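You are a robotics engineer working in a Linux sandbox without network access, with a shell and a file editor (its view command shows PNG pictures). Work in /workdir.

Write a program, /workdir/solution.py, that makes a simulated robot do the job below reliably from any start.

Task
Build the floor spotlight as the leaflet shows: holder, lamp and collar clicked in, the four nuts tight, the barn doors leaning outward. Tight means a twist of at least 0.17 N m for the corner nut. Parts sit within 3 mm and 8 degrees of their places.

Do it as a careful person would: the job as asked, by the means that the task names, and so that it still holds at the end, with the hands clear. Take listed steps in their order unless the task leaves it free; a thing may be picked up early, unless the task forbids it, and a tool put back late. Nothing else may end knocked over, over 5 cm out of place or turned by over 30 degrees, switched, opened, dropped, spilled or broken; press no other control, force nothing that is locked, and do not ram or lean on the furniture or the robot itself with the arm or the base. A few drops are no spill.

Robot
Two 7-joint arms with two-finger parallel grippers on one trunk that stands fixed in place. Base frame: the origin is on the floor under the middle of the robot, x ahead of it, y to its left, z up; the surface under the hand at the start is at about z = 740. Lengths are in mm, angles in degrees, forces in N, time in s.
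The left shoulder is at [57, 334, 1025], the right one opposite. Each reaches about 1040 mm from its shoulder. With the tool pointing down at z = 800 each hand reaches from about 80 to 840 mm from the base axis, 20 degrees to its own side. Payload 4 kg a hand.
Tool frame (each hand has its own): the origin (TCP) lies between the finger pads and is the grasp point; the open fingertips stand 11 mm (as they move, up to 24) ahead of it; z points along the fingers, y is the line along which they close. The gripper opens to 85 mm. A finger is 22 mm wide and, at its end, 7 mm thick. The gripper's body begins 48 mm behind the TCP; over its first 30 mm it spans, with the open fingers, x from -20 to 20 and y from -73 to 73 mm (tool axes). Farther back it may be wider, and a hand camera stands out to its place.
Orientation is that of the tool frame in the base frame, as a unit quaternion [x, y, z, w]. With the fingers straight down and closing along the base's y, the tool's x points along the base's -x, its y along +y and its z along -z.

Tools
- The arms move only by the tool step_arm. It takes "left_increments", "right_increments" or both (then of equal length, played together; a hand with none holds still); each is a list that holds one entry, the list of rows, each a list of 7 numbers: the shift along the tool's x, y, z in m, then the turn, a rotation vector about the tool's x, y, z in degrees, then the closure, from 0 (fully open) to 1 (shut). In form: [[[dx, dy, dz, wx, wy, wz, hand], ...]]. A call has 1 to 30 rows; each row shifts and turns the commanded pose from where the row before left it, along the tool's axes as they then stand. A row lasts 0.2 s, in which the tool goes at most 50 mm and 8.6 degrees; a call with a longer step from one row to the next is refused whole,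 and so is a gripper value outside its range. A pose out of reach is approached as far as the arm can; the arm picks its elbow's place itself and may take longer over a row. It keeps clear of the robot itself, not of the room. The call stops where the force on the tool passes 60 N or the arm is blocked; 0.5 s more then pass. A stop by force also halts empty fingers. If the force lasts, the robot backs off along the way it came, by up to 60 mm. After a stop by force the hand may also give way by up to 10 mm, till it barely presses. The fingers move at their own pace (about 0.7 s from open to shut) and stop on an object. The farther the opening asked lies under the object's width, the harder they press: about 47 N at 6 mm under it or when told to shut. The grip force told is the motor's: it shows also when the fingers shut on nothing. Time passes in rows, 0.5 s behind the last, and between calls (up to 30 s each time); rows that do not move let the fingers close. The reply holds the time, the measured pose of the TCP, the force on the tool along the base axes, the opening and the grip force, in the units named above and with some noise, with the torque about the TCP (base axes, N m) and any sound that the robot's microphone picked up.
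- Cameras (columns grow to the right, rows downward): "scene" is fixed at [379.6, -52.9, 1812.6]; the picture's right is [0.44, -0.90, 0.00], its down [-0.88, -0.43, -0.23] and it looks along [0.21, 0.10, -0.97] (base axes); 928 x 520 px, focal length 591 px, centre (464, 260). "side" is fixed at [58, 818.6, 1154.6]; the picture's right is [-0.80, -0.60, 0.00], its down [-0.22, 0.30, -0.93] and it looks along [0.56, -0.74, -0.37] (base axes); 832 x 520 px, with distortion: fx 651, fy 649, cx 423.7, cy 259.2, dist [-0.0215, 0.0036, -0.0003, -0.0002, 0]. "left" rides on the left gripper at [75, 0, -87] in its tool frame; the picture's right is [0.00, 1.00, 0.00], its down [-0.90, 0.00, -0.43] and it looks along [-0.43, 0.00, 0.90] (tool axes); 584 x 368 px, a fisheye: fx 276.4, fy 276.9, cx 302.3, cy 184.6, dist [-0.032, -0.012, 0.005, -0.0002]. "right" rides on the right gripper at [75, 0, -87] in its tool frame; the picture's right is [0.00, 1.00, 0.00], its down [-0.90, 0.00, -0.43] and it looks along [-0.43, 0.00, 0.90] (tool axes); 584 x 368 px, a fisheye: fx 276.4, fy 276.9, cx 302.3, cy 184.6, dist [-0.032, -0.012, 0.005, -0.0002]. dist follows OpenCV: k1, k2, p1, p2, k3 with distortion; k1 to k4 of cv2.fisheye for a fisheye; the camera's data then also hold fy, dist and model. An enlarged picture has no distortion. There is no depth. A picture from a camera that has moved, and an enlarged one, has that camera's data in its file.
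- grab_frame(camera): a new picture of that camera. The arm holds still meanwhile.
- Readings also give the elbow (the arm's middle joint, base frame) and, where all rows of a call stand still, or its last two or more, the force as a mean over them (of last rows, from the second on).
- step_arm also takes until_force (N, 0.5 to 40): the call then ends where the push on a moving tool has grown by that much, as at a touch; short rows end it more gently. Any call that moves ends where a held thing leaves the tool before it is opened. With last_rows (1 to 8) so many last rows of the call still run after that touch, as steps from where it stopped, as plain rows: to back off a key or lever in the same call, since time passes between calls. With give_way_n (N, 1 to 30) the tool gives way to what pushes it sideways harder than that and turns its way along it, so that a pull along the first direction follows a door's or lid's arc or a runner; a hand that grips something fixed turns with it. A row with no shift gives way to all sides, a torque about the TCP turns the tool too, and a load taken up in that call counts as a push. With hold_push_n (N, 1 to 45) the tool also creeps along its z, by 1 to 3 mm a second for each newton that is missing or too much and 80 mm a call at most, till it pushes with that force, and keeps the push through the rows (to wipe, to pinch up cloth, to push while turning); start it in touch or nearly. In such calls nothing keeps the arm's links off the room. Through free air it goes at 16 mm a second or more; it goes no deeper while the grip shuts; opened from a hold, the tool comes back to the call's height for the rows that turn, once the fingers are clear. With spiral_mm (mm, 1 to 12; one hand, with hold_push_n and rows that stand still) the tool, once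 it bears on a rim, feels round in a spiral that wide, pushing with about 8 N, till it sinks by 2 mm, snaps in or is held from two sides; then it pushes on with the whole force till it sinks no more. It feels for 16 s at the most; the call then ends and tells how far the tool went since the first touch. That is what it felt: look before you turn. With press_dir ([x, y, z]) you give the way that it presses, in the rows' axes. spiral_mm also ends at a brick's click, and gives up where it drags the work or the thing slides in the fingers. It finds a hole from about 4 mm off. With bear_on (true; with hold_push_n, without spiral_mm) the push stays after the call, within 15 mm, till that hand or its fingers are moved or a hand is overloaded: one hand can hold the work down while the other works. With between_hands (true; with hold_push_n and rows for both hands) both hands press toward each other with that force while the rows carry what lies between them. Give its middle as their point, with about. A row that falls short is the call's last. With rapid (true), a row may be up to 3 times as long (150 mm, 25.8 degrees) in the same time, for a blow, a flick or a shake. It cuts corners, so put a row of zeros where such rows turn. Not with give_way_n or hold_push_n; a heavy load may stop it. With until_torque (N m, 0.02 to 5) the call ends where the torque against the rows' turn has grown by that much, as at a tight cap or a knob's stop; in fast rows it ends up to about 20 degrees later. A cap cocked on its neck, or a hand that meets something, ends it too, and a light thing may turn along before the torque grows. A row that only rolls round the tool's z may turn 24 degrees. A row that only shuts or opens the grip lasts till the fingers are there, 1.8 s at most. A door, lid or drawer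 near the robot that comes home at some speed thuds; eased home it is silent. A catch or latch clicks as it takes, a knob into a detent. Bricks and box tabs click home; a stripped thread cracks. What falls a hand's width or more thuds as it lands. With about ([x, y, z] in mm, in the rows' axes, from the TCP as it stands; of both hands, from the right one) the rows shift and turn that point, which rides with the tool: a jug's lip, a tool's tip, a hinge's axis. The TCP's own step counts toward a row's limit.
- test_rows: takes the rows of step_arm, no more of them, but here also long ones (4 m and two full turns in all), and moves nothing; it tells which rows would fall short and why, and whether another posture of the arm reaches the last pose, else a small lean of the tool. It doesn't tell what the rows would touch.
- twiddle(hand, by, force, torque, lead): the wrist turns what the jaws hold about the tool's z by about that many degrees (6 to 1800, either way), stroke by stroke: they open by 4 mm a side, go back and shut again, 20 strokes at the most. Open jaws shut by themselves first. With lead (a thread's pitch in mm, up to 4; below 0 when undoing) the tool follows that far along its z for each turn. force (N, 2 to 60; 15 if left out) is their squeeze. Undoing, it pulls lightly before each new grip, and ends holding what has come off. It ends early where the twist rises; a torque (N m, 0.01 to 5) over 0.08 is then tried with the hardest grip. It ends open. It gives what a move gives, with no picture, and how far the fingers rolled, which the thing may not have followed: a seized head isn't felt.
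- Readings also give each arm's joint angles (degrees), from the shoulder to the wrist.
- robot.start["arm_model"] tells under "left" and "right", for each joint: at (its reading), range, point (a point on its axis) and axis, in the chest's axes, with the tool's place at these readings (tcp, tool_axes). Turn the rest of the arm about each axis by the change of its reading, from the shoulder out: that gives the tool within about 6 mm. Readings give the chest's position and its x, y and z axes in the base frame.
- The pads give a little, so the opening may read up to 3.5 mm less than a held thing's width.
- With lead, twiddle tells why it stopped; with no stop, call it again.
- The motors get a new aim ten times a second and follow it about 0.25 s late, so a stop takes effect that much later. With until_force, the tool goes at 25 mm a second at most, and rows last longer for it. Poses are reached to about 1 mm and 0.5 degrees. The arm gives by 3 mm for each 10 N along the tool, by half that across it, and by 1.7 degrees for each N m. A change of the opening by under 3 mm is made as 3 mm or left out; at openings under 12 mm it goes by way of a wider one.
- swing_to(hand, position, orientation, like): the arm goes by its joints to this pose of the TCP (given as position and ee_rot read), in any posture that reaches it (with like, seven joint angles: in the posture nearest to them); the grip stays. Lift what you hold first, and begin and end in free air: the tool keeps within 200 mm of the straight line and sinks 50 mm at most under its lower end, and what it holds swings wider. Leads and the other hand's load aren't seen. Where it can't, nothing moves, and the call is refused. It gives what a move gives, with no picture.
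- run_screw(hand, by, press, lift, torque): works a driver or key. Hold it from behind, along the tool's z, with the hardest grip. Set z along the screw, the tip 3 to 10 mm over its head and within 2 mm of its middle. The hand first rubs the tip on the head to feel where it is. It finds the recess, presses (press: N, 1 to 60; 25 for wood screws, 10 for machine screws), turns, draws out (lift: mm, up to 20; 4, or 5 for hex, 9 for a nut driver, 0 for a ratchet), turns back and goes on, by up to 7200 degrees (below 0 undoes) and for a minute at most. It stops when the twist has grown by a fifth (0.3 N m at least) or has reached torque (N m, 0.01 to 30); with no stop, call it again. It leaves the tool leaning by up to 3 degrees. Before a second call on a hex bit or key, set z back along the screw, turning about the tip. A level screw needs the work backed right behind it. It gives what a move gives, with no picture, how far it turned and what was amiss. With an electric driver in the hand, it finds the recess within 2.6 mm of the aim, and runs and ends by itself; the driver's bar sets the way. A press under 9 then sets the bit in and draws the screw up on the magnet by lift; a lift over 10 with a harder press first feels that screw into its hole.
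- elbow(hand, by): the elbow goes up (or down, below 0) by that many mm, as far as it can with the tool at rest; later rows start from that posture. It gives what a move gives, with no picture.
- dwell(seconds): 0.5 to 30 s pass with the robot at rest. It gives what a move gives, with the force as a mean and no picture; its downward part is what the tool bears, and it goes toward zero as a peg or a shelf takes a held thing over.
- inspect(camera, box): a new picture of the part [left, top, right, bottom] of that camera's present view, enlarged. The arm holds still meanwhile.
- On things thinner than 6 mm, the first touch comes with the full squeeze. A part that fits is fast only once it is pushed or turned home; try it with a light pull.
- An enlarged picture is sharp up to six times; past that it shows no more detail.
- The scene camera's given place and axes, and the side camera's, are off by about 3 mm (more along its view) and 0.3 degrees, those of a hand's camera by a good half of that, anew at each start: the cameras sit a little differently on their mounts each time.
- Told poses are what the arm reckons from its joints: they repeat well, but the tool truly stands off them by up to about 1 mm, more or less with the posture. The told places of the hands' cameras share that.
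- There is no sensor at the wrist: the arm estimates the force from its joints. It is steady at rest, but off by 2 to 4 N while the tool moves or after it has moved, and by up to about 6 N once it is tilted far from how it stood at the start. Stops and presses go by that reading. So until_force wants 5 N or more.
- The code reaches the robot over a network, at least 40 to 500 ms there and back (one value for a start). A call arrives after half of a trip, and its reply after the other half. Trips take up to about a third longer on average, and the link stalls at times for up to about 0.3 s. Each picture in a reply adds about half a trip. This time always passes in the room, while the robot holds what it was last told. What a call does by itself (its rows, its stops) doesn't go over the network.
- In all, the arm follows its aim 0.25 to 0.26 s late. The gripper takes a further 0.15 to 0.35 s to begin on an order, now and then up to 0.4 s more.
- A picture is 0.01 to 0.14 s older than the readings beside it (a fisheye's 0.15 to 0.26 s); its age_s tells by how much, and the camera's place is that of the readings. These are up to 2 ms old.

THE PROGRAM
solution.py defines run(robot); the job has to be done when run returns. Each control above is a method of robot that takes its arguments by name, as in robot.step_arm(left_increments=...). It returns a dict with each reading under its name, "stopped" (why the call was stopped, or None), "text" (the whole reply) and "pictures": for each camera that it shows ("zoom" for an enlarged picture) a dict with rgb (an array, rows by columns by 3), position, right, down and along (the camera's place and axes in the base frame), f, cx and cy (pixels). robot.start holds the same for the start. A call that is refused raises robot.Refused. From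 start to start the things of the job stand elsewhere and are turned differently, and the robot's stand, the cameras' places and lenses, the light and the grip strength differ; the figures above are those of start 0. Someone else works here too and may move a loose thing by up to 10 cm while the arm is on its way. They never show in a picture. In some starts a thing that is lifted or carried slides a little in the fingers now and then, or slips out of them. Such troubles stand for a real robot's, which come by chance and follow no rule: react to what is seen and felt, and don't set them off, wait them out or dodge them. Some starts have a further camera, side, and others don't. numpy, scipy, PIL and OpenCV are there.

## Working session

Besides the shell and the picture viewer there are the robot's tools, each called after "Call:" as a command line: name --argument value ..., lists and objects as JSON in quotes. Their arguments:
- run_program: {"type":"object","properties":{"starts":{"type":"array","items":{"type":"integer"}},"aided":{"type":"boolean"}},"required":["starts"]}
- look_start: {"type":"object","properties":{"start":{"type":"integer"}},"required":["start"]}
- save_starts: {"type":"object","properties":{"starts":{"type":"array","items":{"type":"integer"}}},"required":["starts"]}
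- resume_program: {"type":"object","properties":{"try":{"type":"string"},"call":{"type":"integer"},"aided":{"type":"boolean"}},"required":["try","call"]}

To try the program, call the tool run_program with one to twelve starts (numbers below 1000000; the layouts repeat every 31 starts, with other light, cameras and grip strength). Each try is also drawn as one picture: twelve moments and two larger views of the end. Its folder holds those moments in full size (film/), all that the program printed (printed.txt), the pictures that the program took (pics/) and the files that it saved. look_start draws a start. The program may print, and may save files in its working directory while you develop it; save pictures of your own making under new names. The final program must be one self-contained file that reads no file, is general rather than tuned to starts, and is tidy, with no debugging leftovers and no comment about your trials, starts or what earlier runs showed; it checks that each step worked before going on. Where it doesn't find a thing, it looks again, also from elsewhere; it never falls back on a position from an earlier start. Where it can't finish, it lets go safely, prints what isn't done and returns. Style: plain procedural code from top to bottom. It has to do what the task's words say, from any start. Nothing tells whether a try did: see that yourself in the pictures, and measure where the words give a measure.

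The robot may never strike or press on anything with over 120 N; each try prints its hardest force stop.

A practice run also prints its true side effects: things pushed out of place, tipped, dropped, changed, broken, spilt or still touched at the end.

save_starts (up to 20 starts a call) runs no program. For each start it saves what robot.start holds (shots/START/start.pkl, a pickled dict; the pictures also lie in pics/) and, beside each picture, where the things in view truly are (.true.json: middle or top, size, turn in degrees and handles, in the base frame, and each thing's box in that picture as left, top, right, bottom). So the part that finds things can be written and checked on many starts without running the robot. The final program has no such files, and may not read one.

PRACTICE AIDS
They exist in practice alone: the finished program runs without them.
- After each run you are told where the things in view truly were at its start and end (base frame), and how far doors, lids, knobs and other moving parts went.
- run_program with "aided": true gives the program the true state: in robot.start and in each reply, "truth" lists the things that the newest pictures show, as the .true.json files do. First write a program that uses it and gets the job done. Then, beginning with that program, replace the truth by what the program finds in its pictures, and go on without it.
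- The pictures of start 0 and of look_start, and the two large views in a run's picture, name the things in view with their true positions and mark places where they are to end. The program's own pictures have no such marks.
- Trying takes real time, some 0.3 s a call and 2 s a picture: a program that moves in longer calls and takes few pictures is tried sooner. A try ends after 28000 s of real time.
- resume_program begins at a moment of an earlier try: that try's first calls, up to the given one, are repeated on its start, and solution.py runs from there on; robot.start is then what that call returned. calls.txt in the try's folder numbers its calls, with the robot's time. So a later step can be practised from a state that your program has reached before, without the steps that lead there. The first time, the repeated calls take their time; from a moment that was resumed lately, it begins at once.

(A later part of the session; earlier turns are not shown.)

```bash
cd /workdir && cat dev/p3_parts.py dev/p5_plan.py
```

```text
# ---------------------------------------------------------------- the things on the table

FLOOR, POST_TOP, STUD = 33.6, 114.0, 47.5
LEAN = 24.2
BLADE, BLADE_NORMAL = turn_x(-LEAN)[:3, 2], turn_x(-LEAN)[:3, 1]
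TIGHT = 0.17


def ring_at(radius, height, sides=24):
    """A thin band that stands for the mouth of a hole."""
    return lathe([(radius, height - 0.01), (radius, height + 0.01)], sides)


def chassis_faces():
    post = prism([(38, 38), (43, 38), (43, 43), (47.1, 43), (47.1, 38), (52, 38), (52, 52), (38, 52), (38, 47.1),
                  (43.02, 47.1), (43.02, 43.02), (38, 43.02)], FLOOR, POST_TOP)
    yoke = box(52.1, 55.9, -13, 13, FLOOR, 66) + box(57, 60.7, -15, 15, 8, 69.7) \
        + moved(shift(z=53.6) @ turn_y(90), lathe([(14.4, 65), (14.4, 77.8)], 16))
    return box(-85, 85, -70, 70, 0, 8) + box(-52, 52, -52, 52, 30, FLOOR) + round_about(post) + STUDS \
        + round_about(yoke, 2) + lathe([(5.1, FLOOR), (5.1, 40.6)], 16)


def rack_faces(half_width, height):
    cheeks = [box(-half_width, half_width, y, y + 6, 6, height) for slot in SLOTS for y in (slot - 8.1, slot + 2.1)]
    return box(-half_width - 0.05, half_width + 0.05, -89, 89, 0, 6) + sum(cheeks, [])


def oblong(x, y0, y1, z):
    return np.array([(-x, y0, z), (x, y0, z), (x, y1, z), (-x, y1, z)], float)


def collar_faces():
    slot_floor = oblong(15.7, 32.62, 38.1, 10)
    pocket = loft([slot_floor, oblong(18.5, 32.6, 41, 8), oblong(18.5, 32.6, 41, 24.6),
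                   oblong(15.7, 32.62, 38.1, 24.6), slot_floor], ends=False)
    return lathe([(29.8, 0), (32.6, 0), (32.6, 24.6), (29.8, 24.6), (29.8, 0)], 4) + round_about(pocket)


def leaf_faces():
    """The origin lies in the bend; the tab points down and the blade leans toward +y."""
    blade = prism([(-17.6, 0), (17.6, 0), (27, 9.2), (34, 44.6), (-34, 44.6), (-27, 9.2)], -1.3, 1.3)
    tab = loft([oblong(14, -0.25, 1.85, -15.7), oblong(15, -1.25, 2.85, -14), oblong(15, -1.25, 2.85, 0.5)])
    return moved(turn_x(90 - LEAN), blade) + tab


SLOTS = (-63, -21, 21, 63)
STUDS = round_about(moved(shift(STUD, STUD), lathe([(2.95, POST_TOP), (2.95, 130.5), (1.85, 132)], 12)))
PANEL = box(-42.3, 42.3, -1.5, 1.5, 0, 79)
FACES = {
    "leaflet": moved(turn_y(28.2), box(0, 4, -208, 208, 0, 316) + box(-0.5, 0, -190, -106, 11, 83)),
    "chassis": chassis_faces(),
    "studs": STUDS,
    "stocked rack": rack_faces(35, 30) + sum((moved(shift(0, slot, 6), PANEL) for slot in SLOTS), []),
    "panel rack": rack_faces(35, 30),
    "leaf rack": rack_faces(25, 20.5),
    "mount": box(-56, 56, -56, 56, 0, 7.8) + box(-28.8, 28.8, -28.8, 28.8, 7.8, 13.7) + ring_at(24.1, 13.7, 32)
    + round_about(moved(shift(STUD, STUD), ring_at(3.9, 7.8, 12))),
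    "collar": collar_faces(),
    "filter": box(-28.8, 28.8, -28.8, 28.8, 0, 4) + box(-10, 10, -27.5, -23.5, 4, 24) + ring_at(22.6, 4, 32),
    "ring": lathe([(22, 0), (24, 0), (25, 1), (25, 3.8), (28, 3.8), (28, 20), (22, 20), (22, 0)]),
    "reflector": lathe([(12.7, 0), (17, 0), (28, 21.5), (28, 30), (25.4, 30), (25.4, 22.5), (12.7, 2), (12.7, 0)]),
    "lens": lathe([(22, 0), (23, 1), (23, 7), (27, 7), (27, 19), (22.4, 19), (22.4, 17)]),
    "block": box(-17, 17, -17, 17, 0, 14) + ring_at(7.4, 14, 16),
    "rest": round_about(box(26, 34, -49, 49, 0, 8), 2) + box(-26, 26, -5, 5, 0, 5),
    "holder": lathe([(5.5, 8), (5.5, 0), (12, 0), (12, 24), (7.1, 24), (7.1, 13)], 24),
    "nut": lathe([(3.2, 0), (6.5, 0), (6.5, 4), (11.2, 4), (11.2, 14), (3.2, 14), (3.2, 0)], 24),
    "lamp": lathe([(5.5, 0), (6.5, 1), (6.5, 16), (7.5, 16), (7.5, 38), (1.8, 43)], 24),
    "louvred panel": PANEL,
    "plain panel": PANEL,
    "leaf": leaf_faces(),
}

# Ranges of brightness, of red over blue and of red over green, as logarithms measured against the table.
GLARE = [((0.18, 2), (-0.1, 1), (-0.05, 0.15))]
DARK = [((-3, -0.35), (-0.15, 0.06), (-0.08, 0.06))]
WOOD = [((-1.5, 0.3), (0.3, 1.4), (0.1, 0.4))]
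BRASS = [((-1.4, 0.5), (0.25, 3), (0.0, 0.4))] + GLARE
ORANGE = [((-1.5, 0.4), (0.5, 4), (0.38, 1.2))]
YELLOW = [((-0.5, 0.6), (0.25, 2), (-0.05, 0.14))]
TEAL = [((-2.5, 0.3), (-2, -0.25), (-2, -0.2))]
GLASS = [((-0.1, 0.6), (-0.2, -0.06), (-0.1, 0))] + GLARE
CREAM = [((-0.3, 0.6), (0.1, 0.35), (0, 0.1))] + GLARE
STEEL = [((-0.8, -0.25), (-0.1, 0.02), (-0.05, 0.03))] + GLARE
BARE = [((-0.15, 0.15), (-0.04, 0.04), (-0.04, 0.04))]


def kind_of(colour, fold, count=1, lies=(np.eye(4),), yaws=None, lift=0.0, least=0.4, loose=True):
    """fold: how many like sides the thing has about its z, 0 for a round thing; lies: how it is apt to lie."""
    return {"colour": colour, "fold": fold or 1, "round": not fold, "count": count, "lies": lies, "lift": lift,
            "yaws": yaws or (360 / fold if fold else 0), "least": least, "loose": loose}


KINDS = {
    "leaflet": kind_of(ORANGE, 1, lies=(turn_z(-75),), yaws=150, least=0.2, loose=False),
    "chassis": kind_of(DARK, 2, least=0.27),
    "studs": kind_of(STEEL, 4, 0, loose=False),
    "stocked rack": kind_of(WOOD, 2, least=0.27, loose=False),
    "leaf rack": kind_of(WOOD, 2, least=0.2, loose=False),
    "panel rack": kind_of(WOOD, 2, least=0.2, loose=False),
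    "collar": kind_of(DARK, 4, least=0.5),
    "mount": kind_of(DARK, 4, lift=6),
    "filter": kind_of(ORANGE, 1),
    "lens": kind_of(GLASS, 0),
    "ring": kind_of(DARK, 0, least=0.58),
    "reflector": kind_of(STEEL, 0),
    "leaf": kind_of(DARK, 1, 4, (turn_x(90 + LEAN), turn_x(-73)), least=0.7),
    "block": kind_of(WOOD, 4, least=0.5, loose=False),
    "rest": kind_of(WOOD, 2, loose=False),
    "lamp": kind_of(YELLOW, 0, lies=(turn_x(90),), yaws=360, least=0.38),
    "holder": kind_of(CREAM, 0),
    "nut": kind_of(BRASS, 0, 4),
    "louvred panel": kind_of(DARK, 2, 2, (turn_x(90),), 180, least=0.6),
    "plain panel": kind_of(TEAL, 2, 2, (turn_x(90),), 180),
}


# The flat parts, with the way that their faces look.
FLAT = {"louvred panel": Y, "plain panel": Y, "leaf": BLADE_NORMAL}


def painted(kind, shape):
    """Adds the points that bear the thing's telling colour, and the one among them by which it is sought."""
    x, y, z = shape["skin"].T
    paint = shape["skin"][{"chassis": z < 8.1, "lamp": z > 18, "stocked rack": (z < 30) & (np.abs(x) < 36),
                           "filter": np.hypot(x, y) > 24}.get(kind, z < np.inf)][:110]
    if kind == "leaflet":
        paint = carry(turn_y(28.2), [(-1, side + 8 * np.cos(angle), 46 + 8 * np.sin(angle)) for side in (-148, 158) for angle in range(9)])
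    bare = paint if kind in ("leaf", "lamp") else paint[~hidden(Z * 2000, paint, shape)]
    return {**shape, "paint": paint, "anchor": bare[norm(bare - ((78, 62, 8) if kind == "chassis" else bare.mean(0))).argmin()]}


SHAPES = {kind: painted(kind, shape_of(faces)) for kind, faces in FACES.items()}


def step_of(kind, host, seat, entry, yaws=(0,), proud=0.0, push=None, sag=0.0, snug=False):
    """host: the part that guides this one; entry: how far above its seat it first meets the host; proud: how far above
    it the part stays till it is pushed or screwed home; push: the height and the opening of the fingers that click it in;
    sag: how far the part may tilt in its seat; snug: whether its hole has to be felt for in a spiral."""
    return [{"kind": kind, "host": host, "seat": turn_z(yaw) @ seat, "entry": entry, "proud": proud, "push": push, "sag": sag, "snug": snug}
            for yaw in yaws]


# The steps of the leaflet, each with its part's seat on the chassis.
STEPS = step_of("holder", "chassis", shift(z=FLOOR + 0.4), 7, proud=3.2, push=(24, 0), sag=4, snug=True) \
    + step_of("reflector", "chassis", shift(z=FLOOR), 24) \
    + step_of("lamp", "holder", shift(z=FLOOR + 13.5), 10.5, proud=2.4, push=(43, 0), sag=4) \
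    + step_of("ring", "reflector", shift(z=FLOOR + 24.5), 5.5) \
    + step_of("louvred panel", "chassis", shift(0, 45.05, FLOOR), 80.5, (0, 180)) \
    + step_of("plain panel", "chassis", shift(0, 45.05, FLOOR), 80.5, (90, 270)) \
    + step_of("mount", "studs", shift(z=POST_TOP), 18) \
    + step_of("nut", "studs", shift(STUD, STUD, POST_TOP + 7.8), 10.2, (0, 90, 180, 270), proud=6.3) \
    + step_of("lens", "mount", shift(z=POST_TOP + 6.7), 7) \
    + step_of("collar", "mount", shift(z=POST_TOP + 7.8), 6, proud=1, push=(24.6, 74)) \
    + step_of("filter", "collar", shift(z=POST_TOP + 25.7), 7) \
    + step_of("leaf", "collar", shift(0, 34.55, POST_TOP + 33.5), 14.6, (0, 90, 180, 270), sag=7)


# ---------------------------------------------------------------- the hand and the room it needs

def tip_of(width):
    """How far the fingertips stand ahead of the TCP."""
    return float(np.interp(width, (0, 12, 25, 40, 60, 85), (24.1, 24.4, 24.1, 22.8, 19.3, 11.3)))


def opening_for(width):
    return float(np.clip(width + 8, 13, 85))


def hand_boxes(narrow, wide):
    """Low and high corners of boxes that hold the +y half of the hand at any opening from narrow to wide."""
    tip, near, far = tip_of(narrow), narrow / 2, wide / 2
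    return np.float32([((-11, near, tip - 37.5), (11, far + 7.5, tip)),
                       ((-8, near + 3, tip - 40), (8, far + 13.5, tip - 7)),
                       ((-15, near - 4, tip - 58), (15, far + 32, tip - 35)),
                       ((-22, -20, -105), (22, max(65, far + 33), tip - 49)),
                       ((-42, -20, -150), (42, 42, -76)),
                       ((30, -20, -120), (106, 20, -74)),
                       ((-61, -20, -110), (-37, 24, -64)),
                       ((-55, -20, -360), (55, 55, -128)),
                       ((0, -20, -205), (92, 42, -128))])


def hand_points(boxes, counts):
    """A lattice of points in each box of both halves of the hand."""
    points = np.vstack([np.stack(np.meshgrid(*np.linspace(low, high, counts).T), -1).reshape(-1, 3) for low, high in boxes])
    return np.vstack([points, points * (1, -1, 1)])


def room(pose, boxes, points):
    """The gap (mm, 25 at most) between the points and the hand at the pose, or on its way there along its z."""
    local = (points - np.float32(pose[:3, 3])) @ np.float32(pose[:3, :3])
    x, y, z = local[(local[:, 2] < 50) & (local[:, 2] > -380) & (np.abs(local[:, 1]) < 100)].T
    low, high, y = boxes[:, 0, :, None], boxes[:, 1, :, None], np.abs(y)
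    outside = np.maximum(np.maximum(low[:, 0] - x, x - high[:, 0]), np.maximum(low[:, 1] - y, y - high[:, 1]))
    return float(np.maximum(outside, z - high[:, 2]).min(initial=25))


def surface(kind):
    return np.vstack([SHAPES[kind]["points"], SHAPES[kind]["skin"]])


def all_points(without):
    return np.vstack([np.empty((0, 3))] + [carry(thing["pose"], surface(thing["kind"])) for thing in state["things"]
                                           if not any(thing is other for other in without)])


def obstacles(near, without=()):
    """Points on the known things: all of those near the point, and a share of those farther off."""
    points = all_points(without)
    distance, share = norm(points - near), np.arange(len(points))
    return np.float32(points[(distance < 60) | (distance < 130) & (share % 3 == 0) | (points[:, 2] > TABLE + 35) & (share % 9 == 0)])


def inland(places):
    """How far each of the places lies within the table's edges."""
    return np.array([cv2.pointPolygonTest(state["table"], (float(place[0]), float(place[1])), True) for place in places])


def arm_room(hand, pose, points):
    """The gap between the points and the forearm."""
    elbow = elbow_for(hand, pose)
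    forearm = pose[:3, 3] - WRIST_TO_TCP * pose[:3, 2] - elbow
    part = np.clip((points - elbow) @ forearm / (forearm @ forearm), 0, 1)
    return norm(points - elbow - part[:, None] * forearm).min(initial=200) - 65


# ---------------------------------------------------------------- ways to grip each part

def both_ends(low, high, dips):
    return [((0, 0, high), Y, -Z, dips), ((0, 0, low), Y, Z, dips)]


PANEL_PINCHES = [((x, 0, 79), Y, -Z, (12, 18)) for x in (-24, 0, 24)] \
    + [((side * 42.3, 0, 45), Y, -side * X, (18,)) for side in (-1, 1)] + [((0, 0, 39.5), Z, Y, (0.9,))]

# A pinch: a point, the line along which the fingers close, the way in, and how far past the point the pads may dip.
PINCHES = {
    "holder": both_ends(0, 24, (9, 14, 20)) + [((0, 0, 12), Y, X, (6, 11))],
    "reflector": both_ends(21.5, 30, (8, 12, 17)) + [((0, 0, 26), Y, X, (10,))],
    "ring": both_ends(3.8, 20, (9, 13, 18)) + [((0, 0, 12), Y, X, (10,))],
    "lens": both_ends(7, 19, (7, 10.5, 16)) + [((0, 0, 13), Y, X, (10,))],
    "nut": both_ends(4, 14, (7.4, 10, 13)) + [((0, 0, 9), Y, X, (6, 10))],
    "lamp": both_ends(0, 38, (12, 17)) + [((0, 0, z), Y, X, (3.5, 5.8)) for z in (-1, 30)]
    + [((0, y, 21.5), Z, X, (4.5,)) for y in (-6, -3, 0, 3, 6)],
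    "louvred panel": PANEL_PINCHES,
    "plain panel": PANEL_PINCHES,
    "mount": [((0, 0, 13.7), Y, -Z, (5.1,))],
    "collar": both_ends(8, 24.6, (9, 15)) + [((side * 36, 0, 24.6), Y, -Z, (10,)) for side in (-1, 1)] + [((0, 0, 14), Y, X, (10,))],
    "filter": [((0, -25.5, 24), across, -Z, (10, 15)) for across in (X, Y)]
    + [((0, 4, 2), X, way * Z, (1.3, 5)) for way in (-1, 1)],
    "leaf": [((0, 0.8, -11), X, way * BLADE_NORMAL, (1.8, 2.8, 4.2, 5.6, 9)) for way in (-1, 1)]
    + [((0, 0.8, -15.7), across, Z, (12,)) for across in (X, Y)]
    + [(BLADE * 44.6 + X * x, BLADE_NORMAL, -BLADE, (14, 22)) for x in (-20, 0, 20)]
    + [(BLADE * 29 + X * side * 31, BLADE_NORMAL, -side * X, (14, 22)) for side in (-1, 1)],
}


def grip_at(kind, tip):
    """The grip that results with the middle of the fingertips at that frame of the part, or None."""
    points = carry(inv(tip), surface(kind))
    inside = np.minimum(11 - np.abs(points[:, 0]), np.minimum(-points[:, 2], points[:, 2] + 37.5))
    points, inside = points[inside > 0], inside[inside > 0]
    if not len(points):
        return None
    low, high = points[:, 1].min(), points[:, 1].max()
    centres, spreads = [], []
    for face in (low, high):
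        weights = np.clip(inside / 2.5, 0, 1) * (np.abs(points[:, 1] - face) < 0.45)
        centres.append(np.average(points, 0, weights))
        spreads.append(np.sqrt((weights @ norm(points - centres[-1]) ** 2 / weights.sum() + 0.5) * weights.max()))
        if weights.max() < 0.36:
            return None
    width, skew = high - low, norm((centres[0] - centres[1])[::2])
    frame = tip @ shift(0, (low + high) / 2, -tip_of(width))
    widest, slant = (36, 0.3) if kind == "leaf" else (82.5, 0.17)
    if not 2 < width < widest or skew > 2 + slant * width or room(frame, hand_boxes(width + 1.2, opening_for(width)), surface(kind)) < 0.4:
        return None
    lever = norm(carry(tip, np.mean(centres, 0)) - SHAPES[kind]["skin"].mean(0))
    return {"frame": frame, "width": width, "cost": (2 + lever / 10) / min(spreads) + 8 * skew / (width + 5) + (0.4 if width > 78 else 0)}


def pinch_tips(kind):
    """Groups of like frames for the fingertips: at the part's pinches, and close above the table that a flat part lies on."""
    for point, across, inward, dips in PINCHES[kind]:
< truncated lines 287-300 >
...st for a weak hold."""
    if kind not in state["grips"]:
        groups = [[grip for grip in (grip_at(kind, tip) for tip in tips) if grip] for tips in pinch_tips(kind)]
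        grips = [min(group, key=lambda grip: round(grip["cost"], 1)) for group in groups if group]
        state["grips"][kind] = grips + [{**grip, "frame": grip["frame"] @ turn_z(180)} for grip in grips]
    return state["grips"][kind]


def vary_grips(kind):
    """Adds grips that lie a little off the known ones, for a part in a tight place."""
    grips = grips_of(kind)
    chance = np.random.default_rng(len(grips))
    tips = [grip["frame"] @ shift(*chance.normal((0, 0, tip_of(grip["width"])), (4, 0, 2))) @ turn(chance.normal(0, (4, 8, 6)))
            for grip in chance.choice(grips, 1500)]
    grips += [{**grip, "cost": grip["cost"] + 2} for grip in (grip_at(kind, tip) for tip in tips) if grip]


def likes(kind):
    """The turns that leave a part looking the same."""
    return np.array([turn_z(yaw) for yaw in range(0, 360, 15)] if KINDS[kind]["round"] else symmetries(kind))


def boxes_for(grip):
    return hand_boxes(grip["width"], opening_for(grip["width"]))


def over_table(tools, grip):
    """How far the hand stays above the table at each of the poses."""
    boxes, up = boxes_for(grip), tools[..., 2, None, :3] * (1, 0, 1) - np.abs(tools[..., 2, None, :3]) * Y
    return np.minimum(boxes[:, 0] * up, boxes[:, 1] * up).sum(-1).min(-1) + tools[..., 2, 3] - TABLE


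def efforts(hand, tools, grip, rise):
    """What it costs the arm to grip at each of the poses and to lift by rise; infinite where it cannot."""
    leans, costs = np.degrees(np.arccos(np.clip(-tools[..., 2, 2], -1, 1))), np.full(tools.shape[:-2], np.inf)
    reach = norm(tools[..., :3, 3] - WRIST_TO_TCP * tools[..., :3, 2] - state["shoulder"][hand])
    fits = (leans < 95) & (reach < UPPER_ARM + FOREARM) & (over_table(tools, grip) > -0.3)
    if fits.any():
        poses = np.array([tools[fits], tools[fits] @ shift(z=-30), shift(z=rise) @ tools[fits]])
        costs[fits] = strain(hand, poses).max(0) + (leans[fits] / 50) ** 2
    return costs


def failures(frame):
    """How often a grip like this one has been in vain in the present step."""
    return sum(rows_between(frame, other @ like, 4) < 2 for other in state["failed"] for like in (np.eye(4), turn_z(180)))


def ways_to_hold(kind, poses, grips, without, rise, hands=HANDS):
    """For each hand and grip that can hold the part at one of the poses and lift it by rise, the best way, cheapest first."""
    poses, ways = np.array(poses), []
    points = obstacles(carry(poses[0], middle_of(SHAPES[kind])), without)
    tall = points[points[:, 2] > TABLE + 60]
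    for index, grip in enumerate(grips):
        tools, gaps = poses @ grip["frame"], {}
        for hand in hands:
            costs, best = efforts(hand, tools, grip, rise) + 2 * failures(grip["frame"]), {"cost": np.inf}
            for at in np.argsort(costs):
                if costs[at] >= best["cost"] - 0.2:
                    break
                if at not in gaps:
                    gaps[at] = 25
                    for height in np.linspace(0, rise, 2 + int(rise // 25)) if tools[at, 2, 2] > -0.9995 else (0,):
                        if gaps[at] > 0.8:
                            gaps[at] = min(gaps[at], room(shift(z=height) @ tools[at], boxes_for(grip), points))
                if gaps[at] > 0.8 and costs[at] + 3 / gaps[at] < best["cost"] and arm_room(hand, tools[at], tall) > 0:
                    best = {"cost": costs[at] + 3 / gaps[at], "hand": hand, "grip": grip, "index": index, "pose": poses[at], "gap": gaps[at]}
            ways += [best] if best["cost"] < np.inf else []
    return sorted(ways, key=price)


def price(way):
    return way["cost"] + way["grip"]["cost"]


# ---------------------------------------------------------------- getting a part from one grip into another

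def other_than(hand):
    return HANDS[hand == "left"]


def hands_apart(first, second):
    """The gap between two hands with these grips on one part."""
    boxes = boxes_for(first), boxes_for(second)
    points = np.float32(np.vstack([hand_points(boxes[0][:3], 5), hand_points(boxes[0][3:], 4)]))
    relative = inv(first["frame"]) @ second["frame"]
    return min(room(relative, boxes[1][:2], points), room(relative, boxes[1][2:], points) - 8)


MEETING_TURNS = np.array([placed(turn(vector), (0, 0, 0)) for vector in Rotation.random(1500, 1).as_rotvec(degrees=True)])


def meeting_spots():
    """Places in the air between the arms, well within the table's edges and away from the chassis, each with a cost."""
    spots, kept = np.array([(x, y) for x in range(420, 700, 20) for y in range(-300, 301, 20)], float), []
    costs = norm(spots - (470, 0)) / 150 + np.maximum(130 - inland(spots), 0) / 25 \
        + np.maximum(240 - norm(spots - state["chassis"]["pose"][:2, 3]), 0) / 60
    for at in np.argsort(costs):
        if len(kept) < 3 and (norm(spots[kept] - spots[at]) > 90).all():
            kept.append(at)
    return [(np.append(spots[at], height), costs[at] - costs.min() + extra) for at in kept for height, extra in ((900, 0), (990, 0.5))]


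def meeting(kind, spots, giver, given, taken):
    """The cost and the pose of a part in the air at which both hands can have it in their grips."""
    taker, best = other_than(giver), (np.inf, None)
    for spot, extra, points in spots:
        if extra >= best[0]:
            continue
        poses = shift(*spot) @ MEETING_TURNS @ shift(*-middle_of(SHAPES[kind]))
        tools = {giver: poses @ given["frame"], taker: poses @ taken["frame"]}
        costs = extra + sum(np.maximum(strain(hand, tools[hand]), strain(hand, tools[hand] @ shift(z=-80)))
                            + np.where(tools[hand][:, 2, 2] < 0.1, 0.5 * (1 + SIDE[hand] * tools[hand][:, 1, 2]), np.inf) for hand in HANDS)
        costs[tools["right"][:, 1, 2] - tools["left"][:, 1, 2] < 0.8] = np.inf
        for at in np.argsort(costs)[:6]:
            if costs[at] < best[0] and all(room(pose, hand_boxes(0, 85), points) > 20 and arm_room(hand, pose, points) > 20
                                           for hand in HANDS for pose in (tools[hand][at], tools[hand][at] @ shift(z=-80))):
                best = costs[at], poses[at]
    return best


def varied(ways, most):
    """The cheapest ways that differ from each other."""
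    kept = []
    for way in ways:
        if len(kept) < most and all(way["hand"] != other["hand"] or rows_between(way["grip"]["frame"], other["grip"]["frame"], 4) > 2.4 for other in kept):
            kept.append(way)
    return kept


def handover(thing, firsts, seconds):
    """The cheapest passing of a part from one of the first ways to hold it to one of the second."""
    kind = thing["kind"]
    pairs = [(price(first) + price(second), first, second, like)
             for first in firsts for second in seconds if first["hand"] != second["hand"] for like in likes(kind)[::2 if KINDS[kind]["round"] else 1]]
    best, tries, spots = {"cost": np.inf}, 0, [(spot, extra, obstacles(spot, [thing])) for spot, extra in meeting_spots()]
    for cost, first, second, like in sorted(pairs, key=lambda pair: pair[0]):
        taken = {**second["grip"], "frame": like @ second["grip"]["frame"]}
        if cost + 1 >= best["cost"] or tries > 60:
            break
        if angle_between(first["grip"]["frame"][:3, 2], taken["frame"][:3, 2]) > 55 and (gap := hands_apart(first["grip"], taken)) > 3:
            tries += 1
            strained, pose = meeting(kind, spots, first["hand"], first["grip"], taken)
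            if cost + strained + 6 / gap < best["cost"]:
                best = {"cost": cost + strained + 6 / gap, "first": first, "taken": taken, "meeting": pose}
    return best


# A place to set a part down on is planned this far above the table; the rest of the way is felt.
SHY = 3.0


def free_spots(kind, without):
    """Places on the table with room for the part and a hand, the roomiest first."""
    spots = [(x, y) for x in range(300, 800, 20) for y in range(-400, 700, 20)]
    spaces = np.minimum(cKDTree(all_points(without)[::4, :2]).query(spots)[0], inland(spots)) - radius_of(SHAPES[kind])
    return [(spots[at], spaces[at]) for at in np.argsort(-spaces) if spaces[at] > 12]


def relay(thing, firsts, seconds):
    """The cheapest way to set the part down where one of the second ways to hold it can take it up again."""
    kind, options, best = thing["kind"], [], {"cost": np.inf}
    lies = np.array([[resting(kind, turn_z(yaw) @ lie) @ like for like in likes(kind)]
                     for lie in KINDS[kind]["lies"] for yaw in np.arange(0, KINDS[kind]["yaws"] or 1, 30)])
    spots = free_spots(kind, [thing])[:240:3]
    if not spots or not seconds or "panel" in kind:
        return best
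    poses = np.array([shift(*spot) @ lies for spot, _ in spots])
    after = np.min([efforts(way["hand"], poses @ way["grip"]["frame"], way["grip"], 40) + price(way) for way in seconds], 0)
    after = after.min(2, keepdims=True) + np.array([15 / min(space, 70) for _, space in spots])[:, None, None]
    poses = shift(z=SHY) @ poses
    for first in firsts[:6]:
        costs = efforts(first["hand"], poses @ first["grip"]["frame"], first["grip"], 40) + after
        options += [(costs[at].min() + price(first), first, poses[at][costs[at] < costs[at].min() + 0.7])
                    for at in np.argsort(costs.min((1, 2)))[:8] if costs[at].min() < np.inf]
    for cost, first, places in sorted(options, key=lambda option: option[0]):
        if cost + 0.5 >= best["cost"]:
            break
        for way in ways_to_hold(kind, places, [first["grip"]], [thing], 40, [first["hand"]]):
            gap = next((again["gap"] for second in seconds for again in
                        ways_to_hold(kind, shift(z=-SHY) @ way["pose"] @ likes(kind), [second["grip"]], [thing], 40, [second["hand"]])), 0)
            if gap and cost + 3 / way["gap"] + 3 / gap < best["cost"]:
                best = {"cost": cost + 3 / way["gap"] + 3 / gap, "first": first, "down": way}
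    return best


def route(thing, firsts, lasts):
    """How to get the part from one of the first ways to hold it into one of the last: straight, by way of the table,
    from hand to hand, or by two such changes."""
    kind, ends = thing["kind"], {(way["hand"], way["index"]): way for way in lasts}
    routes = [{"cost": price(way) + price(ends[key]), "first": way, "last": ends[key]}
              for way in firsts if (key := (way["hand"], way["index"])) in ends] + [{"cost": np.inf}]
    firsts, seconds = varied(firsts, 24), varied(lasts, 24)
    for extra, planner in ((3, relay), (5, handover), (8, relay), (10, handover)):
        if firsts and lasts and min(option["cost"] for option in routes) > extra + 3:
            seconds = go_betweens(thing, seconds) if extra == 8 else seconds
            option = planner(thing, firsts, seconds)
            routes.append({**option, "cost": option["cost"] + extra + 2 * thing.get(planner.__name__, 0)})
    return min(routes, key=lambda option: option["cost"])


def go_betweens(thing, lasts):
    """Ways to hold the part from which the other hand can take it in one of the last ways."""
    ways = [{"hand": hand, "grip": grip, "cost": 0} for grip in sorted(grips_of(thing["kind"]), key=lambda grip: grip["cost"])
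            for hand in {other_than(way["hand"]) for way in lasts}]
    onward = [(way, handover(thing, [way], lasts[:6])["cost"]) for way in varied(ways, 60)]
    return sorted([{**way, "cost": cost - way["grip"]["cost"]} for way, cost in onward if cost < np.inf], key=price)


# ---------------------------------------------------------------- sliding a part to where it can be gripped

def slides(thing):
    """Shifts along the table that take the thing to where it lies freer and in easier reach, with their costs, cheapest first."""
    body, others = carry(thing["pose"], SHAPES[thing["kind"]]["points"][::4]) + 3 * Z, cKDTree(all_points([thing]))
    lengths, options = np.arange(4, 260, 4), []
    for yaw in range(0, 360, 10):
        shifts = lengths[:, None] * turn_z(yaw)[:3, 0]
        gaps, places = np.minimum(others.query(body + shifts[:, None], distance_upper_bound=40)[0].min(1), 40), centre_of(thing) + shifts
        awkward = np.min([np.abs(norm((places - state["shoulder"][hand])[:, :2]) - 520) for hand in HANDS], 0)
        costs = np.cumsum(gaps < 2.5) + (40 - gaps) / 8 + np.maximum(awkward - 130, 0) / 30 + np.maximum(80 - inland(places), 0) / 5
        costs += lengths / 80 + 2 * sum(angle_between(shifts[0], earlier) < 25 for earlier in state["slid"])
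        options.append((costs[6:].min(), shifts[6 + costs[6:].argmin()]))
    return sorted(options, key=lambda option: option[0])


def touches(thing):
    """Openings, costs and poses with which both fingertips rest on the thing, near its middle."""
    body, middle = carry(thing["pose"], surface(thing["kind"])), carry(thing["pose"], SHAPES[thing["kind"]]["skin"].mean(0))
    leaning = np.array([DOWN @ turn_y(lean) @ shift(9 * np.sign(lean)) for lean in (0, 20, -20, 35, -35, 48, 60)])
    for yaw in range(0, 360, 30):
        for offset in (0, 10, -10):
            spot = shift(*middle[:2]) @ turn_z(yaw) @ shift(offset)
            along, across, heights = carry(inv(spot), body).T
            for width in (12, 30, 46):
                low, high = sorted(heights[(np.abs(along) < 11) & (np.abs(side * across - width / 2 - 3) < 5)].max(initial=0) for side in (-1, 1))
                if high - low < 20 < low:
                    yield width, (high - low + abs(offset)) / 8 + (width - 12) / 12, shift(z=high) @ spot @ leaning @ shift(z=-tip_of(width))


def slide_for(thing):
    """The cheapest way to make one of the shifts with the fingertips pressed on the thing."""
    best, stances = {"cost": np.inf}, list(touches(thing))
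    for cost, move_by in slides(thing)[:12]:
        stroke = np.array([shift(*offset) for offset in np.linspace(0, move_by, 3 + int(norm(move_by) / 15))])
        points = np.vstack([obstacles(centre_of(thing) + move_by * part, [thing]) for part in (0, 0.6)])
        options = [(cost + extra + effort, hand, width, start) for width, extra, starts in stances for hand in HANDS if cost + extra < best["cost"]
                   for start, effort in zip(starts, efforts(hand, stroke[[0, -1], None] @ shift(z=2) @ starts, {"width": width}, 40).max(0))]
        for total, hand, width, start in sorted(options, key=lambda option: option[0]):
            path = stroke @ start
            path[4:, 2, 3] -= over_table(start, {"width": width}) - 2
            if total < best["cost"] and all(room(pose, hand_boxes(width, width), points) > 1.5 and arm_room(hand, pose, points) > 0 for pose in path):
                grip = {"frame": inv(thing["pose"]) @ start, "width": width}
                best = {"cost": total, "first": {"hand": hand, "pose": thing["pose"], "grip": grip}, "slide": move_by}
    return best
```

```bash
cd /workdir && cat dev/p6_see.py dev/p7_move.py
```

```text
# ---------------------------------------------------------------- looking from nearby

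def look(hand, point, half):
    """An enlarged picture, from the hand's camera, of what lies within half (mm) of the point."""
    lens = state["lenses"][hand]
    ray = carry(inv(tool(hand) @ lens["mount"]), point)
    reach = min(lens["f"] * half / norm(ray), 150)
    middle = np.array([lens["cx"], lens["cy"]]) + lens["f"] * np.radians(angle_between(ray, Z)) * unit(ray[:2])
    middle = np.clip(middle, reach + 1, np.subtract(lens["rgb"].shape[1::-1], reach + 1))
    call("dwell", seconds=0.5)
    reply = call("inspect", camera=hand, box=np.r_[middle - reach, middle + reach].tolist())
    return as_picture(reply["pictures"]["zoom"], state["correction"][hand])


def in_view(hand, point):
    return angle_between(carry(inv(tool(hand) @ state["lenses"][hand]["mount"]), point), Z) < 25


def pads_at(width):
    tip = tip_of(width)
    side = [(11, tip - 37.5), (11, tip - 4.65), (9.65, tip - 1.35), (6.35, tip)]
    outline = side + [(-x, z) for x, z in side[::-1]]
    pad = prism(outline, width / 2, width / 2 + 1.55) + prism(outline, width / 2 + 1.55, width / 2 + 6.62)
    return shape_of(round_about(moved(turn_x(90), pad), 2), 1)


def calibrate(hand):
    """Learns from the finger pads how the hand's camera sits on its mount. Returns how well they showed."""
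    scores = []
    for width, play in ((85, 3), (45, 0.5)):
        width = set_grip(hand, width)
        picture = look(hand, tool(hand)[:3, 3], 25 + 0.4 * width)
        pads, score = max((fit(pads_at(width), tool(hand) @ shift(x, y), [picture], (play, play, play, 0.1, 0.1, 0.1),
                               widths=(play / 2, 0.7, 0.4, 0.25), prior=tool(hand))
                           for x, y in ((0, 0), (play, 0), (-play, 0), (0, play), (0, -play))), key=lambda item: item[1])
        state["correction"][hand] = state["correction"][hand] @ inv(picture["pose"]) @ tool(hand) @ inv(pads) @ picture["pose"]
        scores.append(score)
    return min(scores)


def hand_solid(hand):
    width = float(reading(hand, "grip_width"))
    faces = [face for corners in hand_boxes(width, width)[:4] for face in box(*corners.T.ravel())]
    return shape_of(round_about(faces, 2), 50), tool(hand)


def blockers_of(thing):
    """What may hide the thing: the hands and the things about it."""
    hands = [hand_solid(hand) for hand in HANDS if norm(tool(hand)[:3, 3] - centre_of(thing)) < 300]
    return hands + solids(centre_of(thing), radius_of(SHAPES[thing["kind"]]) + 40, [thing])


def likely_poses(shape, pose, picture, blockers, axes, reach, swivel):
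    """The poses that best suit the picture's edges, the shape being shifted along the first two axes and turned about the third."""
    chosen = visible_edges(shape, pose, picture, blockers, 260)
    if len(chosen) < 10:
        return []
    pivot, step = carry(pose, middle_of(shape)), max(1.2, reach / 14)
    scale = min(1.0, 2 * norm(pivot - picture["pose"][:3, 3]) / picture["f"] / step)
    image = cv2.resize(picture["image"], None, fx=scale, fy=scale, interpolation=cv2.INTER_AREA)
    stack = stacked(edge_layers(image), image[:0, :, 0], 3).reshape(8, *image.shape[:2])
    steps = np.arange(-int(reach / step), int(reach / step) + 1) * step
    shifts, found = np.array([(a, b) for a in steps for b in steps]) @ axes[:, :2].T, []
    for angle in np.linspace(-swivel, swivel, 2 * int(np.radians(swivel) * radius_of(shape) / step + 0.7) + 1) if swivel else (0,):
        turned = nudged(pose, pivot, np.r_[0, 0, 0, axes[:, 2] * angle])
        points = carry(turned, shape["points"][chosen])
        along = project(picture, points + shape["tangents"][chosen] @ turned[:3, :3].T) - project(picture, points)
        layers = np.round(np.arctan2(along[:, 0], -along[:, 1]) * 8 / np.pi).astype(int) % 8
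        pixels = np.clip((project(picture, points + shifts[:, None]) + 0.5) * scale, 0, np.subtract(image.shape[1::-1], 1)).astype(int)
        scores = stack[layers, pixels[..., 1], pixels[..., 0]].mean(1)
        found += [(scores[index], shift(*shifts[index]) @ turned) for index in np.argsort(-scores)[:12]]
    kept = []
    for _, candidate in sorted(found, key=lambda item: -item[0]):
        if len(kept) < 3 and all(rows_between(candidate, other, 2.5 * step) > 1 for other in kept):
            kept.append(candidate)
    return kept


def facing(thing, eye):
    """How squarely the eye sees the face of a flat part: 0 from its edge, 1 from the front. 1 for other parts."""
    return abs(unit(centre_of(thing) - eye) @ thing["pose"][:3, :3] @ FLAT[thing["kind"]]) if thing["kind"] in FLAT else 1.0


def locate(thing, pictures, reach, play, axes=np.eye(3), swivel=6):
    """The pose at which the pictures show a thing that is thought to be within reach (mm), and the share of its edges found.
    A flat part seen from its edge is not shifted in its plane."""
    shape, blockers, pose = SHAPES[thing["kind"]], blockers_of(thing), thing["pose"]
    picture = max(pictures, key=lambda picture: facing(thing, picture["pose"][:3, 3]))
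    if facing(thing, picture["pose"][:3, 3]) < 0.22:
        normal = FLAT[thing["kind"]]
        fits = [fit(shape, pose @ shift(*normal * off), pictures, (0.02, 0.02, 2, 0.5, 0.5, 0.02), blockers,
                    axes=pose[:3, :3] @ np.c_[X, np.cross(normal, X), normal]) for off in np.arange(-4.5, 5, 1.5) if abs(off) <= reach]
    else:
        swivel = 0 if KINDS[thing["kind"]]["round"] and abs(pose[:3, 2] @ axes[:, 2]) > 0.95 else swivel
        starts = [pose] + (likely_poses(shape, pose, picture, blockers, axes, reach, swivel) if reach else [])
        widths = (1.8,) * (len(pictures) > 1) + (max(1, reach / 14), 0.6, 0.3)
        fits = [fit(shape, start, pictures, play, blockers, widths, axes, pose if reach < 10 else None) for start in starts]
    return max(fits, key=lambda item: item[1] - 0.04 * norm(item[0][:3, 3] - pose[:3, 3]) / max(reach, 1))


def move(thing, pose):
    """Sets a thing to the pose. What is built on the chassis goes along with it."""
    change = pose @ inv(thing["pose"])
    for other in state["things"]:
        if other is thing or "seat" in other and thing is state["chassis"]:
            other["pose"] = change @ other["pose"]


def lettering(picture, pose):
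    """Above 0 if the picture shows letters on the front of a chassis at that pose, below 0 if it shows none."""
    rows = carry(pose, [[(x, -y, 8.2) for x in range(-24, 25)] for y in (59.5, 61, 62.5)])
    pixels, seen = project(picture, rows), np.ones(rows.shape[:2], bool)
    for shape, other in solids(pose[:3, 3], 100):
        seen &= ~hidden(carry(inv(other), picture["pose"][:3, 3]), carry(inv(other), rows.reshape(-1, 3)), shape).reshape(seen.shape)
    seen &= (np.abs(pixels / picture["image"].shape[1::-1] - 0.5) < 0.5).all(2)
    steps = np.abs(np.diff(np.log(sample(picture["image"], pixels).mean(2) + 10)))[seen[:, 1:] & seen[:, :-1]]
    return np.median(steps) - 0.03 if len(steps) > 60 else 0.0


def scene_tiles():
    size = np.array(state["lenses"]["scene"]["rgb"].shape[1::-1])
    boxes = [np.r_[corner, corner + 0.34 * size] for corner in size * [(x, y) for y in (0, 0.33, 0.66) for x in (0, 0.33, 0.66)]]
    return [as_picture(call("inspect", camera="scene", box=np.minimum(part, np.r_[size, size]).tolist())["pictures"]["zoom"])
            for part in boxes]


# ---------------------------------------------------------------- moving through free air

class Trouble(Exception):
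    """An action did not go as planned."""


def held_by(hand):
    return state["hold"] if state["hold"] and state["hold"]["hand"] == hand else None


def arm_points(hand):
    """Points on a hand and its forearm."""
    forearm = np.linspace(carry(tool(hand), -WRIST_TO_TCP * Z), reading(hand, "elbow"), 8)
    return np.vstack([carry(tool(hand), hand_points(hand_boxes(0, 85), 4)), *(forearm + 55 * way for way in (X, Y, Z, -X, -Y, -Z))])


def raised(hand, pose, height):
    """The pose lifted to the height, and drawn toward the shoulder as far as the reach demands."""
    inward = unit((state["shoulder"][hand] - pose[:3, 3]) * (1, 1, 0))
    poses = np.array([shift(*(inward * pull + Z * max(0, height - pose[2, 3]))) @ pose for pull in range(0, 200, 15)])
    reached = np.isfinite(strain(hand, poses))
    return poses[reached.argmax()] if reached.any() else None


def aloft(hand, pose):
    """The pose lifted well above all that stands on the table, or as high as the arm can."""
    return next((high for height in (1100, 1050, 1000) if (high := raised(hand, pose, height)) is not None), pose)


def hazard(hand, path, points):
    """By how much the hand and its load lack room along the path. They may have less near its ends."""
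    width, hold = float(reading(hand, "grip_width")), held_by(hand)
    boxes = hand_boxes(width, width)
    if hold:
        load = carry(inv(hold["grip"]["frame"]), SHAPES[hold["thing"]["kind"]]["points"])
        load = np.vstack([load, load * (1, -1, 1)])
        boxes = np.vstack([boxes, np.float32([(load.min(0), load.max(0))])])
    corners, tall = hand_points(boxes, 2), points[points[:, 2] > TABLE + 60]
    gaps = np.array([min(room(pose, boxes, points), carry(pose, corners)[:, 2].min() - TABLE - 25, arm_room(hand, pose, tall)) for pose in path])
    gone = np.cumsum([0] + [46 * rows_between(a, b) for a, b in zip(path, path[1:])])
    wanted = np.minimum(20, np.minimum(gaps[0] - 1 + gone / 5, gaps[-1] - 1 + (gone[-1] - gone) / 5))
    return float((np.clip(wanted - gaps, 0, None) ** 2).sum())


def ways_between(hand, start, goal):
    """Ever higher ways from the start to the goal."""
    if rows_between(start, goal) < 4:
        yield straight(start, goal, 25)
    for height in range(int(min(start[2, 3], goal[2, 3])), 1150, 30):
        for back in (0, 80):
            first, last = (raised(hand, pose @ shift(z=-back), height) for pose in (start, goal))
            if first is not None and last is not None:
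                yield straight(start, first, 30) + [first] + arc(hand, first, last) + [last] + straight(last, goal, 30)
    yield arc(hand, start, goal)


def way_to(hand, goal):
    """The lowest way to the goal that is clear of the things and of the other arm."""
    start, without = state["aim"][hand], [state["hold"]["thing"]] if held_by(hand) else []
    points = np.float32(np.vstack([obstacles(start[:3, 3], without), obstacles(goal[:3, 3], without), arm_points(other_than(hand))]))
    least, best = np.inf, None
    for path in ways_between(hand, start, goal):
        lack = hazard(hand, [start] + path, points)
        if lack < least - 4:
            least, best = lack, path
        if least < 4:
            break
    return best


def go_along(hand, path):
    """Follows the path, if the arm can do so from the posture that it has. Tells whether it can."""
    if not can_follow(hand, path):
        return False
    if follow(hand, path)["stopped"]:
        raise Trouble("the arm was stopped on its way")
    return True


def travel(hand, goal):
    """Takes the hand to the goal. Where the arm needs another posture for that, it takes it high above the table."""
    if held_by(hand):
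        state["hold"]["came from"] = tool(hand)[:3, 3]
    if not go_along(hand, way_to(hand, goal)):
        first, last = (aloft(hand, pose) for pose in (state["aim"][hand], goal))
        go_along(hand, way_to(hand, first)) or line(hand, first, 30)
        swing(hand, last)
        go_along(hand, way_to(hand, goal))
    if rows_between(tool(hand), goal, 15) > 1:
        raise Trouble("the arm does not get there")
    raise_elbow(hand)
    if rows_between(tool(hand), goal, 2) > 1:
        line(hand, goal)
    carry_along()


def carry_along():
    if state["hold"]:
        state["hold"]["thing"]["pose"] = tool(state["hold"]["hand"]) @ inv(state["hold"]["grip"]["frame"])


def park(hand):
    """Takes the arm out of the scene camera's view and out of the other arm's way, its elbow up and its wrist bent down."""
    pose = shift(197, 706 * SIDE[hand], 960) @ turn_z(180 + 70 * SIDE[hand]) @ DOWN
    if rows_between(tool(hand), pose) > 1:
        travel(hand, pose)
        if reading(hand, "joint angles")[5] < 0:
            swing(hand, pose)
        call("elbow", hand=hand, by=200)
        state["aim"][hand] = tool(hand)


def viewpoint(hand, pose, back=100):
    """A pose from which the hand sees what it is to grip at the given one."""
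    for distance in range(back, 20, -15):
        view = raised(hand, pose @ shift(z=-distance), TABLE + 95)
        if view is not None:
            return view
    return pose @ shift(z=-30)


def vantage(point, distance):
    """What it costs to see the point from above, the best hand for that, and two poses, side by side, from which to look."""
    points, best = obstacles(point), (np.inf, None, None)
    for hand in HANDS:
        outward = shift(*point) @ turn_z(heading(point - state["shoulder"][hand]))
        for lean in range(-10, 61, 10):
            for spin, nearness in ((180, 1), (135, 1), (225, 1), (180, 0.7), (180, 1.4)):
                poses = np.array([outward @ turn_y(-lean) @ turn_x(roll) @ turn_z(spin) @ DOWN @ shift(z=-distance / nearness) for roll in (-14, 14)])
                cost = strain(hand, poses).max() + abs(lean - 10) / 20 + abs(spin - 180) / 200 + 5 * abs(nearness - 1)
                if cost < best[0] and all(room(pose, hand_boxes(0, 85), points) > 20 and arm_room(hand, pose, points) > 10 for pose in poses):
                    best = cost, hand, poses
    return best


def witness_poses(hand, thing, drop):
    """Two poses from which the free hand sees the part in the other hand from different sides, leaving that room to go down by drop."""
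    centre, blockers, arm = centre_of(thing), blockers_of(thing), arm_points(other_than(hand))
    points = np.float32(np.vstack([obstacles(centre, [thing]), arm, arm - Z * drop / 2, arm - Z * drop]))
    marks = carry(thing["pose"], SHAPES[thing["kind"]]["skin"][:24])
    poses = np.array([shift(*centre) @ turn_z(yaw) @ turn_y(-lean) @ turn_z(spin) @ DOWN @ shift(z=-distance) for yaw in range(0, 360, 15)
                      for lean in (50, 65, 80) for spin in (180, 135, 225) for distance in (170, 240)])
    views = []
    for pose, cost in zip(poses, strain(hand, poses)):
        if cost < 1 and room(pose, hand_boxes(0, 85) * np.float32((1.15, 1.15, 1)), points) > 24 and arm_room(hand, pose, points) > 40:
            eye = (pose @ state["lenses"][hand]["mount"])[:3, 3]
            unseen = np.any([hidden(carry(inv(other), eye), carry(inv(other), marks), shape) for shape, other in blockers], 0).mean()
            cost += 4 * unseen + 8 * max(0, 0.45 - facing(thing, eye)) + norm(eye - centre) / 250 + SIDE[hand] * pose[1, 2] / 2
            views.append((cost, unit(eye - centre), pose))
    if not views:
        return []
    costs, rays, poses = map(np.array, zip(*views))
    joints = joints_for(hand, poses)
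    pairs = costs[:, None] + costs + 1 / (norm(np.cross(rays[:, None], rays)) + 0.02) + norm(joints[:, None] - joints) / 120
    return [poses[index] for index in sorted(np.unravel_index(pairs.argmin(), pairs.shape), key=lambda index: -costs[index])]


def press(hand, poses, force, **options):
    """Plays the poses while the hand presses straight down with that force."""
    return follow(hand, poses, hold_push_n=float(force), press_dir=(-tool(hand)[2, :3]).tolist(), **options)


def relieve(hand):
    """Raises the hand till it no longer presses down."""
    for _ in range(4):
        if reading(hand, "ft_force")[2] > 4:
            line(hand, shift(z=0.6 * reading(hand, "ft_force")[2]) @ state["aim"][hand])
```

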